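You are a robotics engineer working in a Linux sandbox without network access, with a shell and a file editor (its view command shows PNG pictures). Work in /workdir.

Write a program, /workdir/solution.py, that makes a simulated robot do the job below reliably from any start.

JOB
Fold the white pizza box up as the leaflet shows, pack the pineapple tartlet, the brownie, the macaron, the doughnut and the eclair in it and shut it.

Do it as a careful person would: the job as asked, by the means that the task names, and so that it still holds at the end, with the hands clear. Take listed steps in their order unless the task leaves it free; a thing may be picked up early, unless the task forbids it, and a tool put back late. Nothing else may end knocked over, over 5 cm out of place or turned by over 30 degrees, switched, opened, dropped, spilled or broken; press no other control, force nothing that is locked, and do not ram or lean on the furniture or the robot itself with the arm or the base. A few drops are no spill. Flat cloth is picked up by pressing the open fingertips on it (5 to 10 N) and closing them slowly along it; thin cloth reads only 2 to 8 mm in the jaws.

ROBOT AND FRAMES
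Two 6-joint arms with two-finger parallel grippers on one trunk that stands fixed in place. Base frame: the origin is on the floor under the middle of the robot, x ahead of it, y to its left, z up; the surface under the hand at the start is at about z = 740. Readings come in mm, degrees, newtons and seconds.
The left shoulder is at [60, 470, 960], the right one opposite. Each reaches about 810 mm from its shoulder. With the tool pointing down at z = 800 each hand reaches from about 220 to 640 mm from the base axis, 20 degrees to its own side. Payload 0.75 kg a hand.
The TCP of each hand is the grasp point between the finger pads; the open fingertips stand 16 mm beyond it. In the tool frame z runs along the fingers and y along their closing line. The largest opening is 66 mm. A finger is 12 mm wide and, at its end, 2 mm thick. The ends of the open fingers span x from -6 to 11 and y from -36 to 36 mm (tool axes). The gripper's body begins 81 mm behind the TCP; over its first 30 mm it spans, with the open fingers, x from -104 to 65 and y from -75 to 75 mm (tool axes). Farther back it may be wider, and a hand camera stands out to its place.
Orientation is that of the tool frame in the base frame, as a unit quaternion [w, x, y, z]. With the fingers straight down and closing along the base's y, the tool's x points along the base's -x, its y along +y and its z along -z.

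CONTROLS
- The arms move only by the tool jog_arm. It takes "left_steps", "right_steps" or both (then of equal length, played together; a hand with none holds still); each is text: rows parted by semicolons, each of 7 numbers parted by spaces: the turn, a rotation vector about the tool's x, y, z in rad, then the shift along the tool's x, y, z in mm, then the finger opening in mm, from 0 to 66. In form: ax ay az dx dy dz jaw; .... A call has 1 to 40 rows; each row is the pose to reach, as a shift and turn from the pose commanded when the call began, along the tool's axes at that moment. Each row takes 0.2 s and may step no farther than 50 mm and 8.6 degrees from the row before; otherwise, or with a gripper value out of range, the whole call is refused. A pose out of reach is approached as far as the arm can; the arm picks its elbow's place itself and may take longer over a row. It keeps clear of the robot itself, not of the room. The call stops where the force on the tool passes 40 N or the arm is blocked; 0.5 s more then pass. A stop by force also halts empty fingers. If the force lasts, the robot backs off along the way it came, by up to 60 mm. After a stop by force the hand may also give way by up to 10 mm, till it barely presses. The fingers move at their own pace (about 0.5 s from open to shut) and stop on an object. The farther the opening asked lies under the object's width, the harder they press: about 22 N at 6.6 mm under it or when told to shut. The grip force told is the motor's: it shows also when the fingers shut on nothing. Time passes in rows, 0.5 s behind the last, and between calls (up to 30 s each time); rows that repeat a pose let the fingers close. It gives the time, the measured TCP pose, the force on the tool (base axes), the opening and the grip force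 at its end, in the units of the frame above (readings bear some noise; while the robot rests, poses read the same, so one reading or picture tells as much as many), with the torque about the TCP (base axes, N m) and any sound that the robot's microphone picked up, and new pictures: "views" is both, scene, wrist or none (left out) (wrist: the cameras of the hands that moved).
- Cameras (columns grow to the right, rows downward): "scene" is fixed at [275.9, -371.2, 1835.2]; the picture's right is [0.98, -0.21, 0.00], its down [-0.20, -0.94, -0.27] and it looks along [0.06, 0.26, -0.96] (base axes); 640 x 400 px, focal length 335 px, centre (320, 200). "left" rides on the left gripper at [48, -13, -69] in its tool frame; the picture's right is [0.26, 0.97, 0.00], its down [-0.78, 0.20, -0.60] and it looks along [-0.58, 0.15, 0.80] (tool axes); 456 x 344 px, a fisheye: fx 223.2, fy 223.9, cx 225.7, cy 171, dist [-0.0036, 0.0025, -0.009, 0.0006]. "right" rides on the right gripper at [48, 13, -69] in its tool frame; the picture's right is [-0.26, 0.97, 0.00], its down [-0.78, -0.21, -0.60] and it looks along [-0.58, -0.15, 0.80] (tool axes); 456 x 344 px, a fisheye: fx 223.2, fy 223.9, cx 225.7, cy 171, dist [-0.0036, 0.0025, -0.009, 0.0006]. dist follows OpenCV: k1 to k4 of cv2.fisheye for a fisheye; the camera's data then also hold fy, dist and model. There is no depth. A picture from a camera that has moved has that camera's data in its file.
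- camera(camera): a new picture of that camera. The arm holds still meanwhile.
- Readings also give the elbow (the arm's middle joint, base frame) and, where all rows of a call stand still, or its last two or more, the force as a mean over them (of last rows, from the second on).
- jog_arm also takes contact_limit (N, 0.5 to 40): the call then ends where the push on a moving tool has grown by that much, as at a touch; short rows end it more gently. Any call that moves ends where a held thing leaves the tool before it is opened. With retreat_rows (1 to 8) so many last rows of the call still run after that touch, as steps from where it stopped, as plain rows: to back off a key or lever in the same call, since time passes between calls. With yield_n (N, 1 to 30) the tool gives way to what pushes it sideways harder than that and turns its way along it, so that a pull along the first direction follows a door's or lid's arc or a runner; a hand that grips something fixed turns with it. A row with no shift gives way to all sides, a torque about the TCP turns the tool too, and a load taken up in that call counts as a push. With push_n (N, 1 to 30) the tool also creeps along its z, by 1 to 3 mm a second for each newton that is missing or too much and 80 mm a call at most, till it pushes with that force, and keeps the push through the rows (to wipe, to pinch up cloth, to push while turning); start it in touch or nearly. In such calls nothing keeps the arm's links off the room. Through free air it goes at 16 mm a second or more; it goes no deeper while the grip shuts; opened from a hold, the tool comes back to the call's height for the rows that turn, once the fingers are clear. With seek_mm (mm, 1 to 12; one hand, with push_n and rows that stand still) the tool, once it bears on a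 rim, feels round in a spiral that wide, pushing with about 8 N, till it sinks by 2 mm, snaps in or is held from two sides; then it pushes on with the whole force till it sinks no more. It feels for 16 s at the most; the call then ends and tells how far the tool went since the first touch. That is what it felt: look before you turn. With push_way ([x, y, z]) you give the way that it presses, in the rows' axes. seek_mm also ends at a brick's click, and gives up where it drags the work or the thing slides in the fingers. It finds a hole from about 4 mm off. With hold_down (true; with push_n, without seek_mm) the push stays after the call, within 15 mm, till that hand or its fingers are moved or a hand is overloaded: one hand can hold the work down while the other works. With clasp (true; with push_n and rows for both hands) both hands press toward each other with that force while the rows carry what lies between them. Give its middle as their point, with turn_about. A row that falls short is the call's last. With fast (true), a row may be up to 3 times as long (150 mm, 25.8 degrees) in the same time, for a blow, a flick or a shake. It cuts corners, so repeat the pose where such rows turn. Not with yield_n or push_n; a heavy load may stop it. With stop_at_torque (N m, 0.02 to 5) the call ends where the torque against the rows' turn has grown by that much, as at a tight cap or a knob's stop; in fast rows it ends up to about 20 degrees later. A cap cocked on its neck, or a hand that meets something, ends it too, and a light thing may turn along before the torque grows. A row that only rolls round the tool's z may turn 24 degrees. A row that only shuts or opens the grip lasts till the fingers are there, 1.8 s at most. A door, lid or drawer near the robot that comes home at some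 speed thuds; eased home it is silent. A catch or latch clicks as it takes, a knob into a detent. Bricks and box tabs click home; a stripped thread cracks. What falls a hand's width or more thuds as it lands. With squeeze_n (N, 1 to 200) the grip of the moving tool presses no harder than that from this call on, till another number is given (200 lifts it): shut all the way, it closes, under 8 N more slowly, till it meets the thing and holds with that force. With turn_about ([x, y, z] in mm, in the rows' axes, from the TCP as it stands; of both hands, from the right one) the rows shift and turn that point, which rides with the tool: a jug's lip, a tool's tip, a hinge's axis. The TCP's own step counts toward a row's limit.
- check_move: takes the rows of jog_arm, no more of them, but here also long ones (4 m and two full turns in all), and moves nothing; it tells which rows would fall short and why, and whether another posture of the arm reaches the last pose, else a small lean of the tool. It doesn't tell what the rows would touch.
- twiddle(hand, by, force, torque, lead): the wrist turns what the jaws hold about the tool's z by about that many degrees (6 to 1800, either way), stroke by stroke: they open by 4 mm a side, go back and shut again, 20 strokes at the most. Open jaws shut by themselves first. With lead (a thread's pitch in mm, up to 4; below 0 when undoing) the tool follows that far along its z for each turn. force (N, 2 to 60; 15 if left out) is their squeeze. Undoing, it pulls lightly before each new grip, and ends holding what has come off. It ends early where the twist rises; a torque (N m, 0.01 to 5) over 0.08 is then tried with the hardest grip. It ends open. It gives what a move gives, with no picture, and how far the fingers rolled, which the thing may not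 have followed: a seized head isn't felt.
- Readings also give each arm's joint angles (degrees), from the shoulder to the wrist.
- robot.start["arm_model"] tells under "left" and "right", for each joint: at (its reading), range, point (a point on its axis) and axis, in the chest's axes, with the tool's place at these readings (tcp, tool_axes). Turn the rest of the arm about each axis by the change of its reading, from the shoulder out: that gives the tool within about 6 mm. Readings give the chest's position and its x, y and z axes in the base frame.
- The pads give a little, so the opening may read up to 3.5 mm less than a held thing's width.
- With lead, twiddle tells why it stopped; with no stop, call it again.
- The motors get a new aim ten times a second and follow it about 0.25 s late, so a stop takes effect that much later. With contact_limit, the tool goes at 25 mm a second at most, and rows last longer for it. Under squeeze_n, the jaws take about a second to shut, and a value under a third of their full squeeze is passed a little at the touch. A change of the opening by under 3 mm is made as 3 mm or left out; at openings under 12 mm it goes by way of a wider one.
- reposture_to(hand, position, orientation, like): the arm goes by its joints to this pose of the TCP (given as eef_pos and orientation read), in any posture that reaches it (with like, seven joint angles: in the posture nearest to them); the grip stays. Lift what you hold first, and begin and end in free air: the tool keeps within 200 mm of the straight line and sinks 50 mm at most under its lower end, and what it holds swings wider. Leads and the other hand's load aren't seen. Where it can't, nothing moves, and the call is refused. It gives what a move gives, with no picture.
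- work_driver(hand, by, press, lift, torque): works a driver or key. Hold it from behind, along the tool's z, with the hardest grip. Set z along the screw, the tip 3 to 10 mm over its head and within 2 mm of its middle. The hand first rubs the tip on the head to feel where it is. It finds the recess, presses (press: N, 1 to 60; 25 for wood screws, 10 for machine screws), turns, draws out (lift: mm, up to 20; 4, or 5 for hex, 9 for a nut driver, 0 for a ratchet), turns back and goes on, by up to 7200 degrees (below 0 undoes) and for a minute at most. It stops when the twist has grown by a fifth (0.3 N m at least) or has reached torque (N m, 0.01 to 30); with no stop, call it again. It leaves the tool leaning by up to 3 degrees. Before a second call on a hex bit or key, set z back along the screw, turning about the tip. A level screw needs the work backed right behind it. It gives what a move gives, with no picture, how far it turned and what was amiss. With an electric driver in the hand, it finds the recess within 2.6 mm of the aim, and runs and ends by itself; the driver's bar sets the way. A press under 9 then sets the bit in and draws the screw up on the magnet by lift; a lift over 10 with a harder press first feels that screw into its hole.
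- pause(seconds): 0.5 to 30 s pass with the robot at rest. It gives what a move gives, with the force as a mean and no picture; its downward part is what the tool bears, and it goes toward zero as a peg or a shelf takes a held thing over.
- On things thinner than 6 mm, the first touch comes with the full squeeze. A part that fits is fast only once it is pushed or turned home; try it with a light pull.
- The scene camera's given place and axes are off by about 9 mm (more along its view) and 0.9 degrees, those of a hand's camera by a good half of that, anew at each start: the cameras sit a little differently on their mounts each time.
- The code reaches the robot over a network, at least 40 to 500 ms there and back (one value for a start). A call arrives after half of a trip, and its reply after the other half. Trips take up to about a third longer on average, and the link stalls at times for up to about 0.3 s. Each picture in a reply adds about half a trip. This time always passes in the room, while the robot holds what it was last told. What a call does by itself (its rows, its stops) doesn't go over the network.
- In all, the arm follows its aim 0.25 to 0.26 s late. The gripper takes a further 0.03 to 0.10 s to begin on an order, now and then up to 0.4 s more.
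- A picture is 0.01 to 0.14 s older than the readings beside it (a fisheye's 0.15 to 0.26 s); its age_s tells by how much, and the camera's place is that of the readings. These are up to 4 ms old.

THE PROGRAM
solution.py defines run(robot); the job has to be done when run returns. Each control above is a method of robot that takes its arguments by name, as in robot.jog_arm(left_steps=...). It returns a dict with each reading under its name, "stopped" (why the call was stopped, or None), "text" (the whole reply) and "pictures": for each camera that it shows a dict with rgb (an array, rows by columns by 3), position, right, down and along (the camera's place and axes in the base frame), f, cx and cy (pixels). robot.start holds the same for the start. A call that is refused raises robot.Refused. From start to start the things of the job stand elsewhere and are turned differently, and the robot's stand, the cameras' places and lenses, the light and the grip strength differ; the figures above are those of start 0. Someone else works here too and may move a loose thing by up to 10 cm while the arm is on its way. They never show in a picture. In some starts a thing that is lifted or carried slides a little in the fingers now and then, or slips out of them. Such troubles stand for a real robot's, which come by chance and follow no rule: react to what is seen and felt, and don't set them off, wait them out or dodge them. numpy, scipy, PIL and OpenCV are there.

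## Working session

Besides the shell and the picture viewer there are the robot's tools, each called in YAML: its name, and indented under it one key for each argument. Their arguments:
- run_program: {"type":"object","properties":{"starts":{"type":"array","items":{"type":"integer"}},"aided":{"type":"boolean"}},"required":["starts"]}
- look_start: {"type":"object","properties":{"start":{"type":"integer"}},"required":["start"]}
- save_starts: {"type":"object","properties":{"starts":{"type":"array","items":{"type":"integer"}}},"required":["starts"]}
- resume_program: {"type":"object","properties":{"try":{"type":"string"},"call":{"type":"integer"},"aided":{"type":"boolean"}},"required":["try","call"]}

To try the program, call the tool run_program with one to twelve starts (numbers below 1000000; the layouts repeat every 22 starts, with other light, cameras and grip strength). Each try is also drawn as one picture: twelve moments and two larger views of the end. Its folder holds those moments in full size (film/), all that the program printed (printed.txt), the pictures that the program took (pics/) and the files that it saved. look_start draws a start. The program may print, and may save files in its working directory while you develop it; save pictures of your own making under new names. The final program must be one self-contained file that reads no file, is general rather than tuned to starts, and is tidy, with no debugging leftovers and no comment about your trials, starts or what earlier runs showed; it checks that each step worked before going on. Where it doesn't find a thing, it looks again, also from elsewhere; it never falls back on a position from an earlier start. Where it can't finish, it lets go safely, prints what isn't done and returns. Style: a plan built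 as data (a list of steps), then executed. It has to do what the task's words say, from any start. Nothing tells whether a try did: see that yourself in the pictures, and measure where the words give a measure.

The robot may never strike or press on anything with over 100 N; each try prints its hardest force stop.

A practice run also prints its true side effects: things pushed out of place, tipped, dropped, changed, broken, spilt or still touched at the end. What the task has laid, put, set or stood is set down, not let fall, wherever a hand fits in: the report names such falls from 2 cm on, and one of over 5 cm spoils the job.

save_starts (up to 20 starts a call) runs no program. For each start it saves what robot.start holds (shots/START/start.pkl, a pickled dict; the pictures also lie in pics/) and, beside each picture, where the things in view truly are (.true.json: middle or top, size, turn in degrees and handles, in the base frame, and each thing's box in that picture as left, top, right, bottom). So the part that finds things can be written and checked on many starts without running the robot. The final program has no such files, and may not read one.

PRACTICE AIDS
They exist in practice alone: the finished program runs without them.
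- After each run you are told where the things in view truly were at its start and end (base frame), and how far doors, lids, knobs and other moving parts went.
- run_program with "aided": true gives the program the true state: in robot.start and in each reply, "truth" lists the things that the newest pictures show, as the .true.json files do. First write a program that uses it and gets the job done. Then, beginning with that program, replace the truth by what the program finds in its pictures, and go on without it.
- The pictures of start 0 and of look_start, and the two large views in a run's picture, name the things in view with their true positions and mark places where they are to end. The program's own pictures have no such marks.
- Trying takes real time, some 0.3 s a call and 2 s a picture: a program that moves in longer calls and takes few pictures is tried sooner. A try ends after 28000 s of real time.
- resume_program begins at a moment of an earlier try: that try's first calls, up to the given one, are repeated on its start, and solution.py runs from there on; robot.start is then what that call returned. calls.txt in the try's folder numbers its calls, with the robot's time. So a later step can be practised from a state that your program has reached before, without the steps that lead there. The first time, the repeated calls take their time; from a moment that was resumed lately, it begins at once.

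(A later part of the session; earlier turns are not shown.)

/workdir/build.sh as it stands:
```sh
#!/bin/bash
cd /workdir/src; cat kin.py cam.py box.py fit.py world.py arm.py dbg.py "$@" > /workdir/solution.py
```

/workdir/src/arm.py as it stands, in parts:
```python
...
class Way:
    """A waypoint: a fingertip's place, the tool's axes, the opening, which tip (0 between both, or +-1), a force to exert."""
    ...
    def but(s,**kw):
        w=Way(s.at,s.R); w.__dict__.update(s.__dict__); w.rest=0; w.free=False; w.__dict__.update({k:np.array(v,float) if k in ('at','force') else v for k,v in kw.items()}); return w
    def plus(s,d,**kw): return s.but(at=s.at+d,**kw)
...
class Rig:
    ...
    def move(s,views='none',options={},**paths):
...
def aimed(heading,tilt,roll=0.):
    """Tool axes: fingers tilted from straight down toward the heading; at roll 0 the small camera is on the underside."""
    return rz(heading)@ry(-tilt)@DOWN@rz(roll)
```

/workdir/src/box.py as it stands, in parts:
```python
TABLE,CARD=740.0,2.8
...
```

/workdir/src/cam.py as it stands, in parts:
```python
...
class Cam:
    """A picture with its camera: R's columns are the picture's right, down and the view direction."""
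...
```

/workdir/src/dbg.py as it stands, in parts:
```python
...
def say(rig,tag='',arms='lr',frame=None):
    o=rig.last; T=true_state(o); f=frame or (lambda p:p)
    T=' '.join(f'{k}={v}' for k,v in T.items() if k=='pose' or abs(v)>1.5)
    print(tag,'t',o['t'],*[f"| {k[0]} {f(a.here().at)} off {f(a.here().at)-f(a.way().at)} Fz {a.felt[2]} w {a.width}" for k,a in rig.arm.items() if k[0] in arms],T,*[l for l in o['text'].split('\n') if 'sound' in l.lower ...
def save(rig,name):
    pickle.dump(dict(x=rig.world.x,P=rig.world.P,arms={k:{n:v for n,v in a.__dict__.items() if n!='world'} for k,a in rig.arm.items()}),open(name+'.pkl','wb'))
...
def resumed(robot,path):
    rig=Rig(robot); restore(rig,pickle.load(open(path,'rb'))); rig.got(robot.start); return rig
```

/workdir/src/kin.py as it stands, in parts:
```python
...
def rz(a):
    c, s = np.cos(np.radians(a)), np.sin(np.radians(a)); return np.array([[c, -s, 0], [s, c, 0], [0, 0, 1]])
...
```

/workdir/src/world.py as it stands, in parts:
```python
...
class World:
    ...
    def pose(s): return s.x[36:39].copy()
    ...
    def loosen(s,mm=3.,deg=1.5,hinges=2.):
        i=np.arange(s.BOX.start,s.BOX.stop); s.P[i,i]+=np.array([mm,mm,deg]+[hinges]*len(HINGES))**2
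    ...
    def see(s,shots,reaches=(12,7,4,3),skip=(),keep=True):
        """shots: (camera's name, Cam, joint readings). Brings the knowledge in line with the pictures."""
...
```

```bash
cd /workdir && cat src/kin.py src/cam.py src/box.py src/dbg.py
```

```text
import numpy as np
from scipy.spatial.transform import Rotation as Rot

def rx(a):
    c, s = np.cos(np.radians(a)), np.sin(np.radians(a)); return np.array([[1, 0, 0], [0, c, -s], [0, s, c]])
def ry(a):
    c, s = np.cos(np.radians(a)), np.sin(np.radians(a)); return np.array([[c, 0, s], [0, 1, 0], [-s, 0, c]])
def rz(a):
    c, s = np.cos(np.radians(a)), np.sin(np.radians(a)); return np.array([[c, -s, 0], [s, c, 0], [0, 0, 1]])
def qmat(q): return Rot.from_quat([q[1],q[2],q[3],q[0]]).as_matrix()
def matq(R):
    q=Rot.from_matrix(R).as_quat(); return [float(q[3]),float(q[0]),float(q[1]),float(q[2])]
def rotvec(R): return Rot.from_matrix(R).as_rotvec()
def rotmat(w): return Rot.from_rotvec(w).as_matrix()
def unit(v):
    v=np.asarray(v,float); return v/np.linalg.norm(v)
DOWN=np.diag([-1.,1,-1])
FLANGE=np.array([[0,0,1.],[0,1,0],[-1,0,0]])
UPPER,FORE,HAND,CRANK=305.94,300.0,199.8,11.31
LIM=np.array([[-175,175],[-104,70],[2,178],[-175,175],[-105,126],[-175,175.]])
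def shoulder(side): return np.array([60,470. if side=='left' else -470.,960])
def mirror(side): return np.array([-1,1,1,-1,1,-1.]) if side=='left' else np.ones(6)
def fk(side,q,full=False):
    q=np.asarray(q)*mirror(side)
    S=shoulder(side); R1=rz(q[0])
    E=S+R1@ry(q[1]+CRANK)@[0,0,UPPER]
    R3=R1@ry(q[1]+q[2]-90); W=E+R3@[FORE,0,0]
    R4=R3@rx(q[3]); R5=R4@ry(q[4]); R=R5@rx(q[5])@FLANGE
    p=W+R[:,2]*HAND
    if full:
        ax=np.array([[0,0,1.],R1[:,1],R1[:,1],R3[:,0],R4[:,1],R5[:,0]])*mirror(side)[:,None]
        return p,R,np.array([S,S,E,W,W,W]),ax
    return p,R
def jac(side,q):
    p,R,pts,ax=fk(side,q,True)
    return np.vstack([np.cross(ax,p-pts).T,ax.T])
def ik(side,p,R,near=None):
    d=np.asarray(p)-R[:,2]*HAND-shoulder(side)
    q1=np.degrees(np.arctan2(d[1],d[0])); r=np.hypot(d[0],d[1]); D=np.hypot(r,d[2])
    c=(UPPER**2+D*D-FORE**2)/(2*UPPER*D)
    if abs(c)>=1: return None
    a=np.arctan2(r,d[2])-np.arccos(c)
    phi=np.degrees(np.arctan2(-(d[2]-UPPER*np.cos(a)),r-UPPER*np.sin(a)))
    q2=np.degrees(a)-CRANK; q3=phi+90-q2
    M=(rz(q1)@ry(phi)).T@R@FLANGE.T
    q5=np.degrees(np.arccos(np.clip(M[0,0],-1,1)))
    q4=np.degrees(np.arctan2(M[1,0],-M[2,0])); q6=np.degrees(np.arctan2(M[0,1],M[0,2]))
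    q=np.array([q1,q2,q3,q4,q5,q6])*mirror(side)
    if near is not None:
        alt=q+[0,0,0,180,0,180]; alt[4]=-alt[4]
        c=[x+360*np.round((near-x)/360) for x in (q,alt)]
        q=min(c,key=lambda x:np.abs(x-near).sum())
    return q
import cv2
class Cam:
    """A picture with its camera: R's columns are the picture's right, down and the view direction."""
    def __init__(s,d):
        s.rgb=d.get('rgb'); s.p=np.array(d['position'],float)
        U,_,V=np.linalg.svd(np.array([d['right'],d['down'],d['along']],float).T); s.R=U@V
        s.f=np.array([d['f'],d.get('fy',d['f'])]); s.c=np.array([d['cx'],d['cy']])
        s.fish=d.get('model')=='fisheye'; s.k=np.array(d.get('dist',[0,0,0,0]),float)
    def local(s,X):
        if not s.fish: return X[...,:2]/np.maximum(X[...,2:],1e-6)*s.f+s.c
        r=np.hypot(X[...,0],X[...,1])+1e-9; t=np.arctan2(r,X[...,2]); t2=np.minimum(t,1.3)**2
        td=t*(1+t2*(s.k[0]+t2*(s.k[1]+t2*(s.k[2]+t2*s.k[3]))))
        return X[...,:2]*(td/r)[...,None]*s.f+s.c
    def project(s,P): return s.local((np.asarray(P,float)-s.p)@s.R)
    def ray_local(s,uv):
        m=(np.asarray(uv,float)-s.c)/s.f
        if not s.fish:
            v=np.concatenate([m,np.ones_like(m[...,:1])],-1); return v/np.linalg.norm(v,axis=-1,keepdims=True)
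        td=np.linalg.norm(m,axis=-1)+1e-9; t=td.copy()
        for _ in range(5):
            t2=t*t; t=td/(1+t2*(s.k[0]+t2*(s.k[1]+t2*(s.k[2]+t2*s.k[3]))))
        return np.concatenate([m*(np.sin(t)/td)[...,None],np.cos(t)[...,None]],-1)
    def ray(s,uv): return s.ray_local(uv)@s.R.T
    def ground(s,uv,z):
        r=s.ray(uv); return s.p+r*((z-s.p[2])/r[...,2])[...,None]
TABLE,CARD=740.0,2.8
def _panels():
    P={}
    def add(name,parent,at,out,poly,free):
        out=np.array([*out,0.]); P[name]=dict(parent=parent,at=np.array([*at,0.]),out=out,axis=np.cross(out,[0,0,1.]),
              poly=np.array([[*p,0.] for p in poly]),free=free)
    add('base',None,(0,0),(0,1),[(-101.6,-106.6),(101.6,-106.6),(101.6,106.6),(-101.6,106.6)],[])
    add('front','base',(0,106.6),(0,1),[(-101.6,106.6),(101.6,106.6),(101.6,157.6),(-101.6,157.6)],[1,3])
    add('top','front',(0,157.6),(0,1),[(-98.5,157.6),(98.5,157.6),(98.5,164.4),(-98.5,164.4)],[])
    add('inner','top',(0,164.4),(0,1),[(-98.5,164.4),(98.5,164.4),(96.4,213.1),(-96.4,213.1)],[1,2,3])
    add('back','base',(0,-106.6),(0,-1),[(-101.6,-106.6),(101.6,-106.6),(101.6,-157.7),(-101.6,-157.7)],[1,3])
    add('lid','back',(0,-157.7),(0,-1),[(-97,-157.7),(97,-157.7),(97,-361.3),(-97,-361.3)],[])
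    add('lip','lid',(0,-361.3),(0,-1),[(-93,-361.3),(93,-361.3),(81,-405),(-81,-405)],[1,2,3])
    for n,s in (('N',-1),('F',1)):
        m=lambda pts:[(s*u,v) for u,v in pts]
        add('side'+n,'base',(s*101.6,0),(s,0),m([(101.6,-103.3),(101.6,103.3),(152.8,103.3),(152.8,-103.3)]),[2])
        add('fear'+n,'side'+n,(s*127.7,103.3),(0,1),m([(103.5,103.3),(150.9,103.3),(150.9,143),(141.6,162.9),(103.5,162.9)]),[1,2,3,4])
        add('bear'+n,'side'+n,(s*127.7,-103.3),(0,-1),m([(103.5,-103.3),(151.2,-103.3),(151.2,-141.5),(142,-161.2),(103.5,-161.2)]),[1,2,3,4])
        add('wing'+n,'lid',(s*97,-260),(s,0),m([(97,-355.5),(97,-162),(113,-171),(129,-188.5),(140.8,-212),(140.8,-338.5)]),[1,2,3,4,5])
    return P
PANELS=_panels()
HINGES=[n for n in PANELS if n!='base']
def frames(pose,angles):
    """Rotation and shift of each panel, from the flat blank's coordinates to the base frame."""
    F={'base':(rz(pose[2]),np.array([pose[0],pose[1],TABLE+CARD/2]))}
    for n in HINGES:
        p=PANELS[n]; R0,t0=F[p['parent']]; R=rotmat(p['axis']*np.radians(angles.get(n,0.)))
        F[n]=(R0@R,t0+R0@(p['at']-R@p['at']))
    return F
import pickle,os
np.set_printoptions(precision=1,suppress=True,linewidth=170)
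TN={'right side':'sideN','left side':'sideF','right front ear':'fearN','left front ear':'fearF','right back ear':'bearN','left back ear':'bearF','front wall':'front','wall top':'top','inner wall':'inner','back wall':'back','right lid wing':'wingN','left lid wing':'wingF'}
def true_state(o):
    T=o.get('truth') or []
    if isinstance(T,dict): T=T['things']
    out={}
    for t in T:
        n=t['name'].replace('white pizza box','').strip()
        if n=='': out['pose']=[*t['centre'],(t['yaw']%360)-180,t.get('tilt')]
        elif 'now' in t: out[TN.get(n,n)]=t['now']
    return out
def say(rig,tag='',arms='lr',frame=None):
    o=rig.last; T=true_state(o); f=frame or (lambda p:p)
    T=' '.join(f'{k}={v}' for k,v in T.items() if k=='pose' or abs(v)>1.5)
    print(tag,'t',o['t'],*[f"| {k[0]} {f(a.here().at)} off {f(a.here().at)-f(a.way().at)} Fz {a.felt[2]} w {a.width}" for k,a in rig.arm.items() if k[0] in arms],T,*[l for l in o['text'].split('\n') if 'sound' in l.lower() or 'click' in l or 'heard' in l])
def save(rig,name):
    pickle.dump(dict(x=rig.world.x,P=rig.world.P,arms={k:{n:v for n,v in a.__dict__.items() if n!='world'} for k,a in rig.arm.items()}),open(name+'.pkl','wb'))
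def restore(rig,d):
    rig.world.x,rig.world.P=d['x'],d['P']
    for k,v in d['arms'].items(): rig.arm[k].__dict__.update(v)
def resumed(robot,path):
    rig=Rig(robot); restore(rig,pickle.load(open(path,'rb'))); rig.got(robot.start); return rig
```

```bash
cd /workdir && cat src/fit.py src/world.py; cat e4.py; cat dev.py
```

```text
from scipy import ndimage
NAMES=list(PANELS)
def _marks():
    """Short pieces of the blank's edges, creases and slots: (panel, middle, half-length vector, outward, kind)."""
    M=[]
    def line(name,a,b,out,kind,step=14.):
        a,b=np.array(a,float),np.array(b,float); n=max(1,int(round(np.linalg.norm(b-a)/step)))
        for k in range(n): M.append((NAMES.index(name),a+(b-a)*(k+.5)/n,(b-a)/n/2,out,kind))
    for name,p in PANELS.items():
        poly=p['poly']
        for i,(a,b) in enumerate(zip(poly,np.roll(poly,-1,0))):
            out=unit(np.cross(b-a,[0,0,1.])); out=out*np.sign(out@(a-poly.mean(0)))
            if i in p['free']: line(name,a,b,out,0)
            elif i==0 and name not in ('base','top','inner'): line(name,a,b,out,1,20.)
    for s in (-1,1): line('base',(s*39,100,0),(s*74,100,0),np.array([0,1.,0]),2,12.)
    M=[m for m in M if not (NAMES[m[0]] in ('inner','front') and 35<abs(m[1][0])<78)]
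    for s in (-1,1): line('inner',(s*42,216.1,0),(s*71,216.1,0),np.array([0,1.,0]),0)
    return [np.array(x) for x in zip(*M)]
M_PANEL,M_AT,M_HALF,M_OUT,M_KIND=_marks()
def stacked(F): return np.array([F[n][0] for n in NAMES]),np.array([F[n][1] for n in NAMES])
def hidden(F,eye,P,own=None,grow=1.5,slack=4.):
    """Which of the points P lie behind a panel, seen from eye."""
    out=np.zeros(len(P),bool)
    for k,n in enumerate(NAMES):
        R,t=F[n]; e=R.T@(eye-t); Q=(P-t)@R
        with np.errstate(divide='ignore',invalid='ignore'): s=e[2]/(e[2]-Q[:,2])
        s=np.nan_to_num(s,posinf=9,neginf=9)
        hit=(s>0)&(s<1)&(np.abs(Q[:,2])>CARD/2+.3)&((1-s)*np.linalg.norm(Q-e,axis=1)>slack)
        X=e+(Q-e)*s[:,None]; poly=PANELS[n]['poly']; c=poly.mean(0)
        for a,b in zip(poly,np.roll(poly,-1,0)):
            m=unit([a[1]-b[1],b[0]-a[0],0]); m=m*np.sign(m@(a-c)); hit&=(X-a)@m<grow
        if own is not None: hit&=own!=k
        out|=hit
    return out
def prepare(cam):
    if hasattr(cam,'lum'): return
    g=cam.rgb.astype(np.float32); cam.lum=cv2.GaussianBlur(np.log(.75*g[...,0]+.25*g[...,2]+8),(0,0),.7)
    v=cv2.GaussianBlur(g.max(2),(0,0),1.); top=np.percentile(v,90)
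    dark=cv2.morphologyEx((v<.36*top).astype(np.uint8),cv2.MORPH_OPEN,np.ones((5,5),np.uint8))
    dark[:2]=dark[-2:]=1; dark[:,:2]=dark[:,-2:]=1
    cam.clear=cv2.distanceTransform(1-dark,cv2.DIST_L2,3)
def sample(img,uv):
    uv=uv.astype(np.float32); flat=uv.reshape(uv.shape[0],-1,2)
    return cv2.remap(img,flat[...,0],flat[...,1],cv2.INTER_LINEAR,borderMode=cv2.BORDER_CONSTANT).reshape(uv.shape[:-1])
def match(cam,pose,angles,reach,skip=()):
    """For each visible mark the best edges within reach (px) across it. Gives panel, point, pixel, normal, offsets, scores."""
    prepare(cam); F=frames(pose,angles); Rs,ts=stacked(F); R,t=Rs[M_PANEL],ts[M_PANEL]
    eye=np.einsum('nji,nj->ni',R,cam.p-t)-M_AT; face=np.sign(eye[:,2]); rim=np.sign((eye*M_OUT).sum(1))
    fold=np.array([abs(angles.get(n,0.)) for n in NAMES])[M_PANEL]
    at=M_AT.copy(); at[:,2]=CARD/2*np.where(M_KIND==0,-face*rim,face)
    bent=(M_KIND==1)&(fold>25); at[bent]-=(M_OUT*(face*CARD/2*np.tan(np.radians(np.minimum(fold,90)/2)))[:,None])[bent]
    world=lambda X:np.einsum('nij,nj->ni',R,X)+t
    P=world(at); uv=cam.project(P); half=(cam.project(world(at+M_HALF))-cam.project(world(at-M_HALF)))/2
    size=np.linalg.norm(half,axis=1); nrm=half[:,::-1]*[1,-1]/(size[:,None]+1e-9)
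    side=((cam.project(world(at+M_OUT))-uv)*nrm).sum(1); nrm*=np.sign(side)[:,None]
    ok=((P-cam.p)@cam.R[:,2]>15)&(size>1.2)&(sample(cam.clear,uv[:,None])[:,0]>2)&~np.isin(M_PANEL,[NAMES.index(n) for n in skip])
    ok&=np.abs(eye[:,2])>.12*np.linalg.norm(eye,axis=1)
    ok[ok]=~hidden(F,cam.p,P[ok],M_PANEL[ok])
    i=np.flatnonzero(ok)
    if not len(i): return None
    rays=cam.ray(uv[i]+nrm[i]*5); beyond=cam.p+rays*np.clip((TABLE-5-cam.p[2])/np.minimum(rays[:,2],-1e-3),0,2000)[:,None]
    on_card=hidden(F,cam.p,beyond,M_PANEL[i],0,0)
    pad=7; off=np.arange(-reach-pad,reach+pad+1.)
    grid=uv[i,None,None]+nrm[i,None,None]*off[None,:,None,None]+half[i,None,None]*np.linspace(-.85,.85,7)[None,None,:,None]
    prof=sample(cam.lum,grid).mean(2); free=sample(cam.clear,grid).min(2)
    step=-ndimage.gaussian_filter1d(prof,1.,axis=1,order=1)*3.
    wide=np.clip(np.abs(side[i])*1.6,1.,3.)
    ridge=np.array([ndimage.gaussian_filter1d(p,w,order=2)*w*w*3 for p,w in zip(prof,wide)])
    kind=M_KIND[i]; high=P[i,2]>TABLE+7
    slit=(kind==0)&on_card&~high
    score=np.where(((kind==0)&~on_card&~high)[:,None],step,np.abs(step))
    lines=((kind==1)&~bent[i])|(kind==2)
    score=np.where(lines[:,None],ridge*np.where(kind==1,3.,.7)[:,None],score)
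    score[slit]=0; score[free<3.5]=0
    mid=score[:,pad:-pad]; lo,hi=score[:,pad-1:-pad-1],score[:,pad+1:score.shape[1]-pad+1]
    peak=np.where((mid>=lo)&(mid>hi)&(mid>.035)&(free[:,pad-1:-pad-1]>=3.5)&(free[:,pad+1:score.shape[1]-pad+1]>=3.5),mid,0)
    best=np.argsort(-peak,axis=1)[:,:3]; take=lambda a:np.take_along_axis(a,best,1)
    shift=best-reach+np.clip(.5*(take(lo)-take(hi))/(take(lo)-2*take(mid)+take(hi)-1e-9),-.5,.5)
    keep=~slit&(free[:,pad+reach]>=3.5)
    return dict(mark=i[keep],panel=M_PANEL[i][keep],at=at[i][keep],uv=uv[i][keep],nrm=nrm[i][keep],shift=shift[keep],
                score=np.minimum(take(peak),.25)[keep]/.25,trust=np.where(kind==1,.5,1.)[keep])
def across(cam,F,m):
    Rs,ts=stacked(F); P=np.einsum('nij,nj->ni',Rs[m['panel']],m['at'])+ts[m['panel']]
    return ((cam.project(P)-m['uv'])*m['nrm']).sum(1)
def adjust(model,x0,cov,reaches,x=None,skip=()):
    """Fits the numbers x, of which model(x) makes (cameras, box pose, hinge angles), to the cameras' pictures."""
    x=np.array(x0 if x is None else x,float); info=np.linalg.inv(cov)
    for reach in reaches:
        cams,pose,angles=model(x); ms=[match(c,pose,angles,reach,skip) for c in cams]
        if not any(m and len(m['at']) for m in ms): return np.array(x0,float),cov,[None]*len(cams)
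        def offsets(y):
            cams,pose,angles=model(y); F=frames(pose,angles)
            return np.concatenate([across(c,F,m) for c,m in zip(cams,ms) if m])
        cat=lambda k:np.concatenate([m[k] for m in ms if m])
        shift,score,trust=cat('shift'),cat('score'),cat('trust')
        r0=offsets(x); J=np.array([(offsets(x+.02*e)-r0)/.02 for e in np.eye(len(x))]).T
        d=np.zeros(len(x))
        for sigma in np.geomspace(max(reach*.6,1.),max(reach*.2,.8),6):
            err=shift-(r0+J@d)[:,None]; like=score*np.exp(-.5*(err/sigma)**2)
            w=like/(like.sum(1,keepdims=True)+.12); total=w.sum(1); target=(w*shift).sum(1)/(total+1e-9)
            W=total*trust/max(sigma,1.2)**2; H=J.T@(J*W[:,None])+info
            d=np.linalg.solve(H,J.T@(W*(target-r0))-info@(x-x0))
        x=x+d
    k=0
    for m in ms:
        if m: n=len(m['at']); m['weight']=total[k:k+n]; m['seen']=target[k:k+n]; m['miss']=(target-r0-J@d)[k:k+n]; k+=n
    return x,np.linalg.inv(H),ms
def moved(cam,shift,turn):
    c=Cam.__new__(Cam); c.__dict__.update(cam.__dict__); c.p=cam.p+shift; c.R=rotmat(np.radians(turn))@cam.R; return c

def finger_marks(width):
    """Points on the fingers' outline as the hand's camera sees it, with their tangents and a point inside (tool axes)."""
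    lines=[((7.89,2.43,15.56),(.206,.423,-1),np.linspace(4,38,8)),((-1.75,.17,15.37),(-.357,.098,-1),np.linspace(4,45,8)),
           ((7.89,.17,15.56),(-9.64,0,-.2),np.linspace(.25,.75,3))]
    out=[]
    for s in (-1,1):
        m=np.array([1,s,1])
        out+=[((np.array(a)+t*np.array(b)+[0,width/2,0])*m,np.array(b)*m,np.array([2,width/2+3,0])*m) for a,b,ts in lines for t in ts]
    return [np.array(x) for x in zip(*out)]
def nominal_mount(s):
    U,_,V=np.linalg.svd(np.array([[.2564*s,.9665,0],[-.7757,.2061*s,-.5965],[-.5767,.1525*s,.8026]]).T)
    return np.array([48,-12.7*s,-69.3]),U@V
MOUNT={'left':nominal_mount(1),'right':nominal_mount(-1)}
def joint_readings(side,o):
    q=np.delete(o[side+'_joint angles'],2); p,R=fk(side,q); J=jac(side,q)[:3]*np.pi/180
    return q+np.linalg.lstsq(J,np.array(o[side+'_eef_pos'])-p,rcond=None)[0]
class World:
    """What is known of the arms' errors, the cameras' mounts and the box, as a mean and a covariance."""
    PART={'left':slice(0,15),'right':slice(15,30),'scene':slice(30,36)}
    BOX=slice(36,39+len(HINGES))
    def __init__(s):
        arm=[1,.7,.7,2.5,2.5,2.5]+[4,4,3]+[5,5,5,.5,.5,.5]
        s.x=np.zeros(s.BOX.stop); s.P=np.diag(np.array(arm+arm+[7,7,10,.7,.7,.7]+[20,20,5]+[.3]*len(HINGES))**2.)
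    @property
    def pose(s): return s.x[36:39].copy()
    @property
    def angles(s): return dict(zip(HINGES,s.x[39:]))
    def spread(s,name): i=39+HINGES.index(name); return np.sqrt(s.P[i,i])
    def reset(s,i,value,spread):
        s.x[i]=value; s.P[i,:]=0; s.P[:,i]=0; s.P[i,i]=spread**2
    def expect(s,spread=10.,**angles):
        for n,a in angles.items(): s.reset(39+HINGES.index(n),a,spread)
    def loosen(s,mm=3.,deg=1.5,hinges=2.):
        i=np.arange(s.BOX.start,s.BOX.stop); s.P[i,i]+=np.array([mm,mm,deg]+[hinges]*len(HINGES))**2
    def tool(s,side,q,x=None):
        c=(s.x if x is None else x)[s.PART[side]]; p,R=fk(side,q+c[:6]); return p+c[6:9],R
    def solve(s,side,p,R,near=None):
        c=s.x[s.PART[side]]; q=ik(side,p-c[6:9],R,near); return None if q is None else q-c[:6]
    def camera(s,name,cam,q,x):
        c=x[s.PART[name]]
        if name=='scene': return moved(cam,c[:3],c[3:])
        p,R=s.tool(name,q,x); out=moved(cam,0,np.zeros(3)); at,axes=MOUNT[name]
        out.p=p+R@(at+c[9:12]); out.R=R@rotmat(np.radians(c[12:]))@axes
        return out
    def see_fingers(s,side,cam,width):
        own=moved(cam,0,np.zeros(3)); own.p,own.R=MOUNT[side]
        i=np.arange(len(s.x))[s.PART[side]][9:]; P,T,S=finger_marks(width); grey=cam.rgb.astype(np.float32).mean(2)
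        m=s.x[i].copy(); info=np.linalg.inv(s.P[np.ix_(i,i)]); at=lambda m:moved(own,m[:3],m[3:]).project
        for reach in (22,10,4,2):
            uv=at(m)(P); n=(at(m)(P+.1*T)-uv)[:,::-1]*[1,-1]; n/=np.linalg.norm(n,axis=1)[:,None]
            n*=np.sign(((uv-at(m)(S))*n).sum(1))[:,None]
            off=np.arange(-reach-4,reach+4.01,.25); prof=sample(grey,uv[:,None]+n[:,None]*off[None,:,None])
            rise=ndimage.gaussian_filter1d(prof,3,axis=1,order=1)[:,16:-16]*(prof[:,4:-28]<.45*np.percentile(grey,90))
            r=off[16:-16][rise.argmax(1)]; J=np.array([((at(m+.02*e)(P)-uv)*n).sum(1)/.02 for e in np.eye(6)]).T; d=np.zeros(6)
            for sigma in np.geomspace(reach,max(reach/5,.5),5):
                w=(rise.max(1)>2)/(1+((r-J@d)/sigma)**2)**2; H=J.T@(J*w[:,None])/max(sigma,1.)**2+info
                d=np.linalg.solve(H,J.T@(w*r)/max(sigma,1.)**2-info@(m-s.x[i]))
            m+=d
        if w.mean()>.5: s.condition(np.eye(len(s.x))[i],s.P[np.ix_(i,i)],m-s.x[i],np.linalg.inv(H))
        return w.mean()
    def condition(s,A,S,change,C):
        K=s.P@A.T@np.linalg.inv(S); s.x=s.x+K@change; s.P=s.P-K@(S-C)@K.T; s.P=(s.P+s.P.T)/2
    def see(s,shots,reaches=(12,7,4,3),skip=(),keep=True):
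        """shots: (camera's name, Cam, joint readings). Brings the knowledge in line with the pictures."""
        for n,c,q in shots: prepare(c)
        cams=[s.camera(n,c,q,s.x) for n,c,q in shots]; k=6*len(cams)
        A=np.zeros((k+3+len(HINGES),len(s.x))); A[k:,s.BOX]=np.eye(3+len(HINGES))
        for j,(n,c,q) in enumerate(shots):
            for i in np.arange(len(s.x))[s.PART[n]]:
                y=s.x.copy(); y[i]+=.05; d=s.camera(n,c,q,y)
                A[6*j:6*j+6,i]=np.r_[d.p-cams[j].p,np.degrees(rotvec(d.R@cams[j].R.T))]/.05
        S=A@s.P@A.T+np.diag(np.r_[np.tile([.6]*3+[.15]*3,len(cams)),np.full(3+len(HINGES),.01)]**2)
        y0=np.r_[np.zeros(k),s.x[s.BOX]]
        model=lambda y:([moved(c,y[6*j:6*j+3],y[6*j+3:6*j+6]) for j,c in enumerate(cams)],y[k:k+3],dict(zip(HINGES,y[k+3:])))
        y,C,ms=adjust(model,y0,S,reaches,skip=skip)
        if keep: s.condition(A,S,y-y0,C)
        return model(y)[0],ms
import sys,json,pickle,glob,os
import numpy as np, cv2
from PIL import Image, ImageDraw
np.set_printoptions(precision=2,suppress=True,linewidth=170)
def use(*names,g=None):
    for n in names: exec(compile(open(f'/workdir/src/{n}.py').read(),n,'exec'),g)
use('kin','cam',g=globals())
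def pic(path):
    d=json.load(open(path.replace('.png','')+'.json')); d['rgb']=np.array(Image.open(path.replace('.png','')+'.png').convert('RGB')); return d
def load(path): return Cam(pic(path))
def sheet(ims,cols,out='/workdir/v/a.png',scale=1.0):
    ims=[cv2.resize(i,None,fx=scale,fy=scale,interpolation=cv2.INTER_CUBIC if scale>1 else cv2.INTER_AREA) if scale!=1 else i for i in ims]
    h=max(i.shape[0] for i in ims); w=max(i.shape[1] for i in ims)
    W=np.zeros((h*((len(ims)+cols-1)//cols),w*cols,3),np.uint8)
    for k,i in enumerate(ims): W[h*(k//cols):h*(k//cols)+i.shape[0],w*(k%cols):w*(k%cols)+i.shape[1]]=i
    Image.fromarray(W).save(out)
def rundir(n): return glob.glob(f'/workdir/runs/{int(n):03d}_*')[0]
def truth(i):
    T={}
    for c in ['scene','left','right']:
        for t in json.load(open(f'/workdir/shots/{i}/pics/000_{c}.true.json'))['things']: T[t['name'].replace('white pizza ','')]=t
    return T
def rectify(cam,c,yaw,z=742.5,ur=(-180,180),vr=(-440,250),s=2.):
    v,u=np.meshgrid(np.arange(vr[1],vr[0],-1/s),np.arange(ur[1],ur[0],-1/s))
    P=np.stack([u,v,0*u],-1)@rz(yaw).T+[c[0],c[1],z]
    uv=cam.project(P).astype(np.float32)
    return cv2.remap(cam.rgb,uv[...,0],uv[...,1],cv2.INTER_CUBIC)
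use('box',g=globals())
def draw(cam,pose,angles={},scale=2,names=None,col=(255,0,0)):
    im=cv2.resize(cam.rgb,None,fx=scale,fy=scale,interpolation=cv2.INTER_CUBIC)
    F=frames(pose,angles)
    for n,p in PANELS.items():
        if names and n not in names: continue
        R,t=F[n]; poly=p['poly']
        for a,b in zip(poly,np.roll(poly,-1,0)):
            P=np.linspace(a,b,max(2,int(np.linalg.norm(a-b)/5)))@R.T+t
            ok=((P-cam.p)@cam.R[:,2])>5
            for x,y in (cam.project(P[ok])+.5)*scale-.5:
                if abs(x)<5000 and abs(y)<5000: cv2.circle(im,(int(round(x)),int(round(y))),1,col,-1)
    return im
use('fit','world','arm','dbg',g=globals()); np.set_printoptions(precision=2)
def drawm(cam,m,scale=2):
    im=cv2.resize(cam.rgb,None,fx=scale,fy=scale,interpolation=cv2.INTER_CUBIC)
    if m is None: return im
    for uv,n,w,s,ms in zip(m['uv'],m['nrm'],m['weight'],m['seen'],m['miss']):
        x,y=((uv+n*(s-ms if w>.05 else 0))+.5)*scale-.5
        cv2.circle(im,(int(round(x)),int(round(y))),2,(0,200,0) if w>.5 else (255,0,0),-1)
    return im
def show(run,sel=None,cols=3,scale=1.0,crop=None,pat='*'):
    fs=sorted(glob.glob(rundir(run)+f'/pics/{pat}.png')); fs=[f for f in fs if not os.path.basename(f).startswith('000')]
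    if sel is not None: fs=[fs[i] for i in sel] if not isinstance(sel,slice) else fs[sel]
    ims=[]
    for f in fs:
        im=np.array(Image.open(f).convert('RGB'))
        if crop: im=im[crop[1]:crop[3],crop[0]:crop[2]]
        im=cv2.resize(im,None,fx=scale,fy=scale,interpolation=cv2.INTER_CUBIC); cv2.putText(im,os.path.basename(f)[:-4],(4,16),0,.55,(255,255,0),2); ims.append(im)
    sheet(ims,cols)cat: e4.py: No such file or directory
```

```bash
cd /workdir && cat src/e3.py src/e4.py; ls runs; ls runs/008*; ls runs/008*/pics | head -40; cat runs/008*/printed.txt
```

```text
def run(robot):
    rig=Rig(robot); W=rig.world; L,R=rig.arm['left'],rig.arm['right']
    T=true_state(robot.start); print(T); W.x[36:39]=T['pose'][0],T['pose'][1],T['pose'][3]
    for k in ('left','right'):
        print(W.see_fingers(k,Cam(robot.start['pictures'][k]),rig.arm[k].width),W.x[W.PART[k]])
    for k in rig.arm: rig.sync(k)
    c=np.r_[W.pose[:2],0]
    looks=[((-70,190,850),-50,25,0,66,(-70,-260,850),40,10,0,66),
           ((30,160,830),-60,30,80,40,(40,-170,830),60,25,-80,40),
           ((-60,130,820),-40,10,-30,66,(-60,-190,820),50,5,20,66)]
    for a,h,t,r,j,a2,h2,t2,r2,j2 in looks:
        o=rig.move(views='wrist',left=Way(c+a,aimed(h,t,r),j,free=True,rest=2),right=Way(c+a2,aimed(h2,t2,r2),j2,free=True,rest=2))
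        for k in rig.arm:
            cam=Cam(o['pictures'][k]); a=rig.arm[k]; f=W.see_fingers(k,cam,a.width)
            cams,ms=W.see([(k,cam,a.q)],(24,14,8,4,3)); print(k,f,len(ms[0]['weight']),ms[0]['weight'].mean(),W.x[W.PART[k]],W.pose)
    print(np.sqrt(np.diag(W.P)))
    say(rig); print(o.keys()); save(rig,'s1'); print(os.getcwd(),os.listdir('.'),os.path.exists('/workdir/dev.py'))
def run(robot):
    rig=resumed(robot,'/workdir/runs/006_start10/s1.pkl'); W=rig.world; L,R=rig.arm['left'],rig.arm['right']
    B=lambda u,v,z:np.r_[W.pose[:2],TABLE]+rz(W.pose[2])@[u,v,z]
    inv=lambda p:rz(-W.pose[2])@(p-np.r_[W.pose[:2],TABLE])
    hold=Way(B(0,-70,3),aimed(50,20,0),66)
    rig.move(right=[hold.plus([0,0,30],free=True),hold.but(speed=40),hold.but(force=(0,0,-10),rest=2)]); say(rig,'hold','r',inv)
    for tilt in (40,):
        yaw=W.pose[2]; Rb=rz(yaw)
        Rw=aimed(yaw,tilt,90); f=-np.sign(Rw[2,1])
        w=Way(B(-160,60,0),Rw,66,f)
        o=rig.move(left=[w.plus([0,0,60],free=True),w.plus([0,0,15],rest=2)],views='wrist')
        W.loosen(); cams,ms=W.see([('left',Cam(o['pictures']['left']),L.q)]); print(W.pose,ms[0]['weight'].sum()); say(rig,'above','l',inv)
        w=Way(B(-158,60,0),Rw,66,f)
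        rig.move(left=[w.but(speed=30),w.but(force=(0,0,-3),rest=2)]); say(rig,'down','l',inv)
        for k,F in enumerate((2,4,5)):
            w=w.but(at=B(-153,60,0),force=Rb@[F,0,-3],speed=30,rest=2)
            rig.move(left=[w],views='wrist'); say(rig,f'push {F}','l',inv)
        for a in (10,25,50):
            s,k=np.sin(np.radians(a)),np.cos(np.radians(a))
            rig.move(left=[w.but(at=B(-101.6-49*k,60,49*s-2),force=Rb@[2 if a<20 else 0,0,0],rest=1)],views='wrist'); say(rig,a,'l',inv)
    save(rig,'s2')
003_start14
004_start0
005_start10
006_start10
007_start10
008_start10
calls.txt
film
film.png
pics
printed.txt
s2.pkl
solution.py
006_left.json
006_left.png
006_right.json
006_right.png
009_left.json
009_left.png
012_left.json
012_left.png
013_left.json
013_left.png
014_left.json
014_left.png
015_left.json
015_left.png
017_left.json
017_left.png
018_left.json
018_left.png
hold t 19.6 | r [ -1.9 -72.8   5.1] off [-1.9 -2.8  2.1] Fz 14.9 w 65.8 pose=[427.0, -47.0, 741.0, -4.0, 0]
[431.1 -52.3  -4.5] 95.82923999901988
above t 23.4 | l [-162.2   60.1   44.4] off [-2.3 -0.4 27.6] Fz 5.0 w 65.1 pose=[427.0, -47.0, 741.0, -4.0, 0]
down t 24.6 | l [-158.5   62.7   39.1] off [-0.5  2.7 39.1] Fz 7.8 w 65.1 pose=[427.0, -47.0, 741.0, -4.0, 0]
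push 2 t 25.8 | l [-140.7   65.    41.1] off [12.3  5.  41.1] Fz 3.7 w 65.1 pose=[427.0, -47.0, 741.0, -4.0, 0]
push 4 t 27.0 | l [-130.1   66.6   47.7] off [22.9  6.6 47.7] Fz -7.8 w 65.1 pose=[427.0, -47.0, 741.0, -4.0, 0]
push 5 t 28.3 | l [-123.9   68.    51. ] off [29.1  8.  51. ] Fz -5.2 w 65.1 pose=[427.0, -47.0, 741.0, -4.0, 0]
10 t 29.7 | l [-133.4   58.5   58.7] off [16.5 -1.5 52.2] Fz -5.9 w 65.1 pose=[427.0, -47.0, 741.0, -4.0, 0]
25 t 31.2 | l [-143.3   53.7   65.5] off [ 2.7 -6.3 46.8] Fz -7.2 w 65.1 pose=[427.0, -47.0, 741.0, -4.0, 0]
50 t 32.8 | l [-131.8   55.7   82.1] off [ 1.3 -4.3 46.6] Fz -7.0 w 65.1 pose=[427.0, -47.0, 741.0, -4.0, 0]
```

View /workdir/start0/pics/000_scene.png

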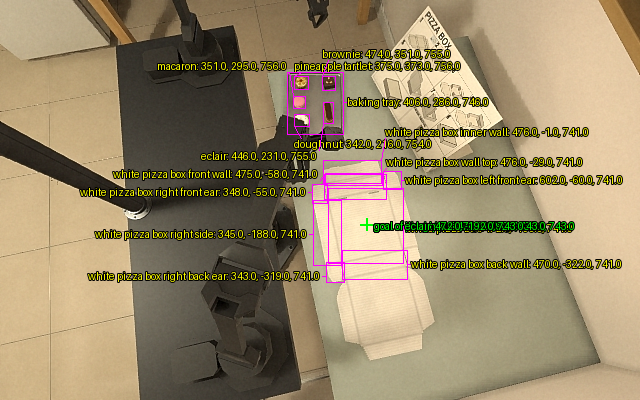

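```bash
cd /workdir && cut -c1-260 runs/008*/calls.txt | tail -15; ls runs/008*/film
```

```text
1 0.8 s reposture_to
2 1.6 s reposture_to
3 5.7 s jog_arm
4 10.0 s jog_arm
5 15.5 s jog_arm
6 19.6 s jog_arm
7 23.4 s jog_arm
8 24.6 s jog_arm
9 25.8 s jog_arm
10 27.0 s jog_arm
11 28.3 s jog_arm
12 29.7 s jog_arm
13 31.2 s jog_arm
14 32.8 s jog_arm
00_0s.png
01_0s.png
02_6s.png
03_6s.png
04_16s.png
05_16s.png
06_23s.png
07_23s.png
08_30s.png
09_30s.png
10_33s.png
11_33s.png
```

View /workdir/runs/008_start10/film.png

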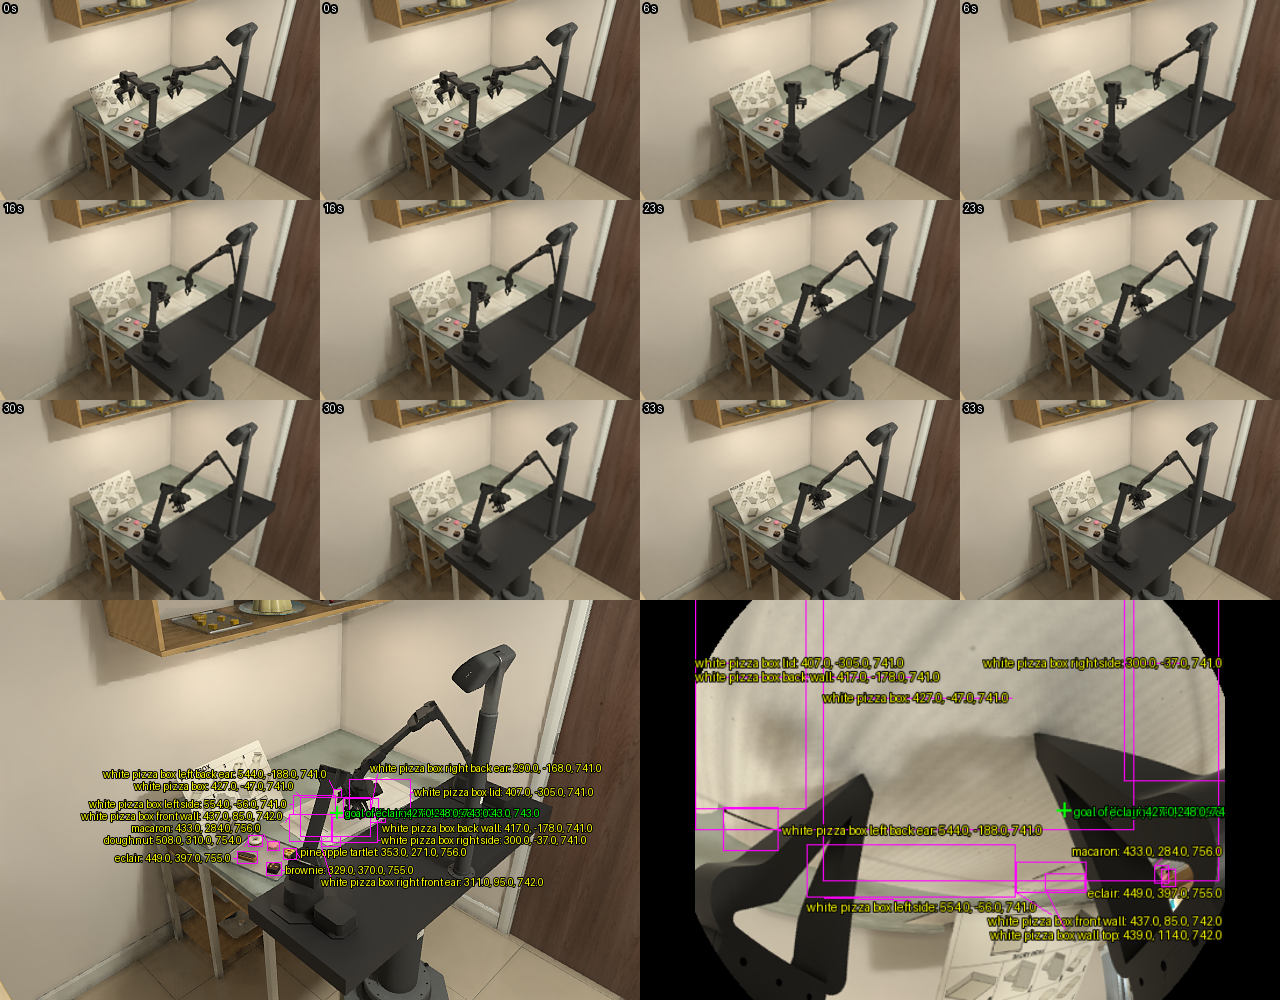

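```bash
cd /workdir && cat > src/e5.py <<'EOF'
def run(robot):
    rig=resumed(robot,'/workdir/runs/006_start10/s1.pkl'); W=rig.world; L,R=rig.arm['left'],rig.arm['right']
    B=lambda u,v,z:np.r_[W.pose[:2],TABLE]+rz(W.pose[2])@[u,v,z]
    inv=lambda p:rz(-W.pose[2])@(p-np.r_[W.pose[:2],TABLE])
    hold=Way(B(0,-70,3),aimed(50,25,0),66)
    rig.move(right=[hold.plus([0,0,30],free=True),hold.but(speed=40),hold.but(force=(0,0,-12),rest=2)]); say(rig,'hold','r',inv)
    yaw=W.pose[2]; Rb=rz(yaw)
    Rw=aimed(yaw,6,-90); f=-np.sign(Rw[2,1])
    w=Way(B(-160,70,0),Rw,66,f)
    o=rig.move(left=[w.plus([0,0,60],free=True),w.plus([0,0,15],rest=2)],views='wrist')
    W.loosen(); cams,ms=W.see([('left',Cam(o['pictures']['left']),L.q)]); print(W.pose,ms[0]['weight'].sum()); say(rig,'above','l',inv)
    w=Way(B(-158,70,0),Rw,66,f)
    rig.move(left=[w.but(speed=30),w.but(force=(0,0,-3),rest=2)]); say(rig,'down','l',inv)
    for k,F in enumerate((2,4)):
        w=w.but(at=B(-153,70,0),force=Rb@[F,0,-3],speed=30,rest=2)
        rig.move(left=[w],views='wrist'); say(rig,f'push {F}','l',inv)
    for a in (8,16,30,45):
        s,k=np.sin(np.radians(a)),np.cos(np.radians(a))
        rig.move(left=[w.but(at=B(-101.6-51*k,70,51*s),force=Rb@[4 if a<20 else 2,0,0],rest=1)],views='wrist'); say(rig,a,'l',inv)
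    for u in (-120,-103,-125,-90,-125,-80,-125):
        rig.move(left=[w.but(at=B(u,70,30),force=(0,0,0),rest=1)],views='wrist'); say(rig,u,'l',inv)
    save(rig,'s2')
EOF
./build.sh e5.py
```

```text
(no output)
```

resume_program:
  try: "006_start10"
  call: 5
  aided: true

```text
start 10: the program ran to its end; ended at 48 s after 16 calls; force stops 0; side effects: sweets box is still touched; picture: runs/009_start10/film.png
truly, at the start (base frame, mm): white pizza box middle [426.0, -47.0, 741.0], turned 176.0 degrees; pineapple tartlet middle [353.0, 271.0, 756.0], turned -76.0 degrees; white pizza box inside top [426.0, -49.0, 743.0], turned 176.0 degrees; brownie middle [329.0, 370.0, 755.0], turned -64.0 degrees; macaron middle [433.0, 284.0, 756.0], turned -76.0 degrees; doughnut middle [508.0, 310.0, 754.0], turned -76.0 degrees; eclair middle [449.0, 397.0, 755.0], turned -68.0 degrees; white pizza box right side middle [299.0, -37.0, 741.0], turned to 0.0 degrees (shut 90.0, open 0.0); white pizza box right front ear middle [310.0, 95.0, 741.0], turned to -0.0 degrees (shut 90.0, open 0.0); white pizza box front wall middle [436.0, 85.0, 741.0], turned to -0.0 degrees (shut 90.0, open 0.0); white pizza box wall top middle [439.0, 113.0, 741.0], turned to -0.0 degrees (shut 90.0, open 0.0); white pizza box right back ear middle [289.0, -169.0, 741.0], turned to 0.0 degrees (shut 90.0, open 0.0); white pizza box inner wall middle [441.0, 142.0, 741.0], turned to 0.0 degrees (shut 90.0, open 0.0); baking tray middle [417.0, 338.0, 746.0], turned -76.0 degrees; white pizza box back wall middle [416.0, -179.0, 741.0], turned to -0.0 degrees (shut 90.0, open 0.0); white pizza box left side middle [553.0, -57.0, 741.0], turned to 0.0 degrees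 (shut 90.0, open 0.0)
truly, at the end (base frame, mm): white pizza box middle [436.0, -51.0, 741.0], turned 171.0 degrees; pineapple tartlet middle [353.0, 271.0, 756.0], turned -76.0 degrees; white pizza box inside top [436.0, -53.0, 743.0], turned 171.0 degrees; brownie middle [329.0, 370.0, 755.0], turned -64.0 degrees; macaron middle [433.0, 284.0, 756.0], turned -76.0 degrees; doughnut middle [508.0, 310.0, 754.0], turned -76.0 degrees; eclair middle [449.0, 397.0, 755.0], turned -68.0 degrees; white pizza box back wall middle [416.0, -182.0, 741.0], turned to 0.1 degrees (shut 90.0, open 0.0); white pizza box right front ear middle [331.0, 99.0, 742.0], turned to 0.0 degrees (shut 90.0, open 0.0); white pizza box right side middle [311.0, -31.0, 741.0], turned to 0.0 degrees (shut 90.0, open 0.0); white pizza box right back ear middle [290.0, -162.0, 742.0], turned to 0.1 degrees (shut 90.0, open 0.0); white pizza box front wall middle [457.0, 79.0, 742.0], turned to 0.0 degrees (shut 90.0, open 0.0); white pizza box left back ear middle [541.0, -201.0, 742.0], turned to 0.1 degrees (shut 90.0, open 0.0); white pizza box wall top middle [461.0, 108.0, 742.0], turned to 0.0 degrees (shut 90.0, open 0.0); white pizza box left side middle [562.0, -71.0, 742.0], turned to 0.1 degrees (shut 90.0, open 0.0); white pizza box inner wall middle [466.0, 136.0, 742.0], turned to 0.0 degrees (shut 90.0, open 0.0)
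truly, parts that move: white pizza box right side turns from 90 (shut) to 0 (open) degrees: 0 at the start, 0 to 6.6 on the way, 0 at the end; white pizza box right front ear turns from 90 (shut) to 0 (open) degrees: -0 at the start, -0 to -0 on the way, 0 at the end; white pizza box front wall turns from 90 (shut) to 0 (open) degrees: -0 at the start, -0 to -0 on the way, 0 at the end; white pizza box wall top turns from 90 (shut) to 0 (open) degrees: -0 at the start, -0 to -0 on the way, 0 at the end; white pizza box right back ear turns from 90 (shut) to 0 (open) degrees: 0 at the start, 0 to 0.1 on the way, 0.1 at the end; white pizza box inner wall turns from 90 (shut) to 0 (open) degrees: 0 at the start, 0 to 0 on the way, 0 at the end; white pizza box back wall turns from 90 (shut) to 0 (open) degrees: -0 at the start, -0 to 0.1 on the way, 0.1 at the end; white pizza box left side turns from 90 (shut) to 0 (open) degrees: 0 at the start, 0 to 0.1 on the way, 0.1 at the end
hold t 19.8 | r [ -1.4 -71.9   5.6] off [-1.4 -1.9  2.6] Fz 16.1 w 66.1 pose=[426.0, -48.0, 741.0, -4.0, 0]
[430.5 -50.4  -4.7] 27.23827001567146
above t 24.2 | l [-160.2   68.9   16. ] off [-1.3 -1.6  0.7] Fz 4.5 w 65.1 pose=[426.0, -48.0, 741.0, -4.0, 0]
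down t 26.4 | l [-159.3   70.5   -0.7] off [-1.3  0.5 -0.7] Fz 7.4 w 65.1 pose=[426.0, -48.0, 741.0, -4.0, 0]
push 2 t 27.6 | l [-150.9   73.7   -0.5] off [ 2.1  3.7 -0.5] Fz 4.5 w 66.1 pose=[426.0, -48.0, 741.0, -5.0, 0]
push 4 t 28.8 | l [-137.4   80.3   -0.2] off [15.6 10.3 -0.2] Fz -6.0 w 66.1 pose=[435.0, -51.0, 741.0, -8.0, 0]
8 t 30.1 | l [-136.1   81.2    5.2] off [16.  11.2 -1.9] Fz -9.5 w 66.1 pose=[436.0, -51.0, 741.0, -9.0, 0] sideN=6.6
16 t 31.3 | l [-123.1   83.2   19. ] off [27.6 13.2  5. ] Fz -6.2 w 65.1 pose=[437.0, -51.0, 741.0, -9.0, 0]
30 t 32.8 | l [-132.1   75.6   29.7] off [13.7  5.6  4.2] Fz -6.9 w 65.1 pose=[436.0, -51.0, 741.0, -9.0, 0]
45 t 34.2 | l [-123.4   77.1   40. ] off [14.2  7.1  3.9] Fz -6.6 w 65.1 pose=[436.0, -51.0, 741.0, -9.0, 0]
-120 t 36.0 | l [-119.8   70.9   30.1] off [0.2 0.9 0.1] Fz 2.1 w 65.1 pose=[436.0, -51.0, 741.0, -9.0, 0]
-103 t 37.5 | l [-103.1   70.5   32.2] off [-0.1  0.5  2.2] Fz 2.4 w 65.1 pose=[436.0, -51.0, 741.0, -9.0, 0]
-125 t 39.2 | l [-124.1   69.1   33.4] off [ 0.9 -0.9  3.4] Fz -4.5 w 65.1 pose=[436.0, -51.0, 741.0, -9.0, 0]
-90 t 41.2 | l [-90.   70.6  30.1] off [0.  0.6 0.1] Fz 1.9 w 65.1 pose=[436.0, -51.0, 741.0, -9.0, 0]
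-125 t 43.3 | l [-123.9   69.2   33.2] off [ 1.1 -0.8  3.2] Fz -4.5 w 65.1 pose=[436.0, -51.0, 741.0, -9.0, 0]
-80 t 45.7 | l [-80.2  69.2  31.3] off [-0.2 -0.8  1.3] Fz 2.2 w 65.1 pose=[436.0, -51.0, 741.0, -9.0, 0]
-125 t 48.2 | l [-123.4   69.6   33.4] off [ 1.6 -0.4  3.4] Fz -4.3 w 65.1 pose=[436.0, -51.0, 741.0, -9.0, 0]
```

```bash
cd /workdir && cat > src/e5.py <<'EOF'
def run(robot):
    rig=resumed(robot,'/workdir/runs/006_start10/s1.pkl'); W=rig.world; L,R=rig.arm['left'],rig.arm['right']
    B=lambda u,v,z:np.r_[W.pose[:2],TABLE]+rz(W.pose[2])@[u,v,z]
    inv=lambda p:rz(-W.pose[2])@(p-np.r_[W.pose[:2],TABLE])
    yaw=W.pose[2]; Rb=rz(yaw)
    hold=Way(B(20,20,3),aimed(55,35,0),66)
    Rw=aimed(yaw,6,-90); f=-np.sign(Rw[2,1])
    w=Way(B(-160,20,0),Rw,66,f)
    rig.move(right=[hold.plus([0,0,30],free=True),hold.but(speed=40),hold.but(force=(0,0,-18),rest=2)],left=[w.plus([0,0,60],free=True),w.plus([0,0,15])]); say(rig,'hold','lr',inv)
    w=Way(B(-158,20,0),Rw,66,f)
    rig.move(left=[w.but(speed=30),w.but(force=(0,0,-3),rest=2)]); say(rig,'down','l',inv)
    for k,F in enumerate((3,6)):
        w=w.but(at=B(-153,20,0),force=Rb@[F,0,-3],speed=30,rest=2)
        rig.move(left=[w],right=hold.but(force=Rb@[-F/2,0,-18])); say(rig,f'push {F}','lr',inv)
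    for a in (5,10,15,20,30,45):
        s,k=np.sin(np.radians(a)),np.cos(np.radians(a))
        rig.move(left=[w.but(at=B(-101.6-51*k,20,51*s),force=Rb@[6 if a<25 else 4 if a<40 else 2,0,0],rest=1)],views='wrist' if a in (10,30) else 'none'); say(rig,a,'l',inv)
    for u in (-120,-103,-135,-90,-135,-80,-135):
        rig.move(left=[w.but(at=B(u,20,30),force=(0,0,0),rest=1)]); say(rig,u,'l',inv)
    save(rig,'s2')
EOF
./build.sh e5.py
```

```text
(no output)
```

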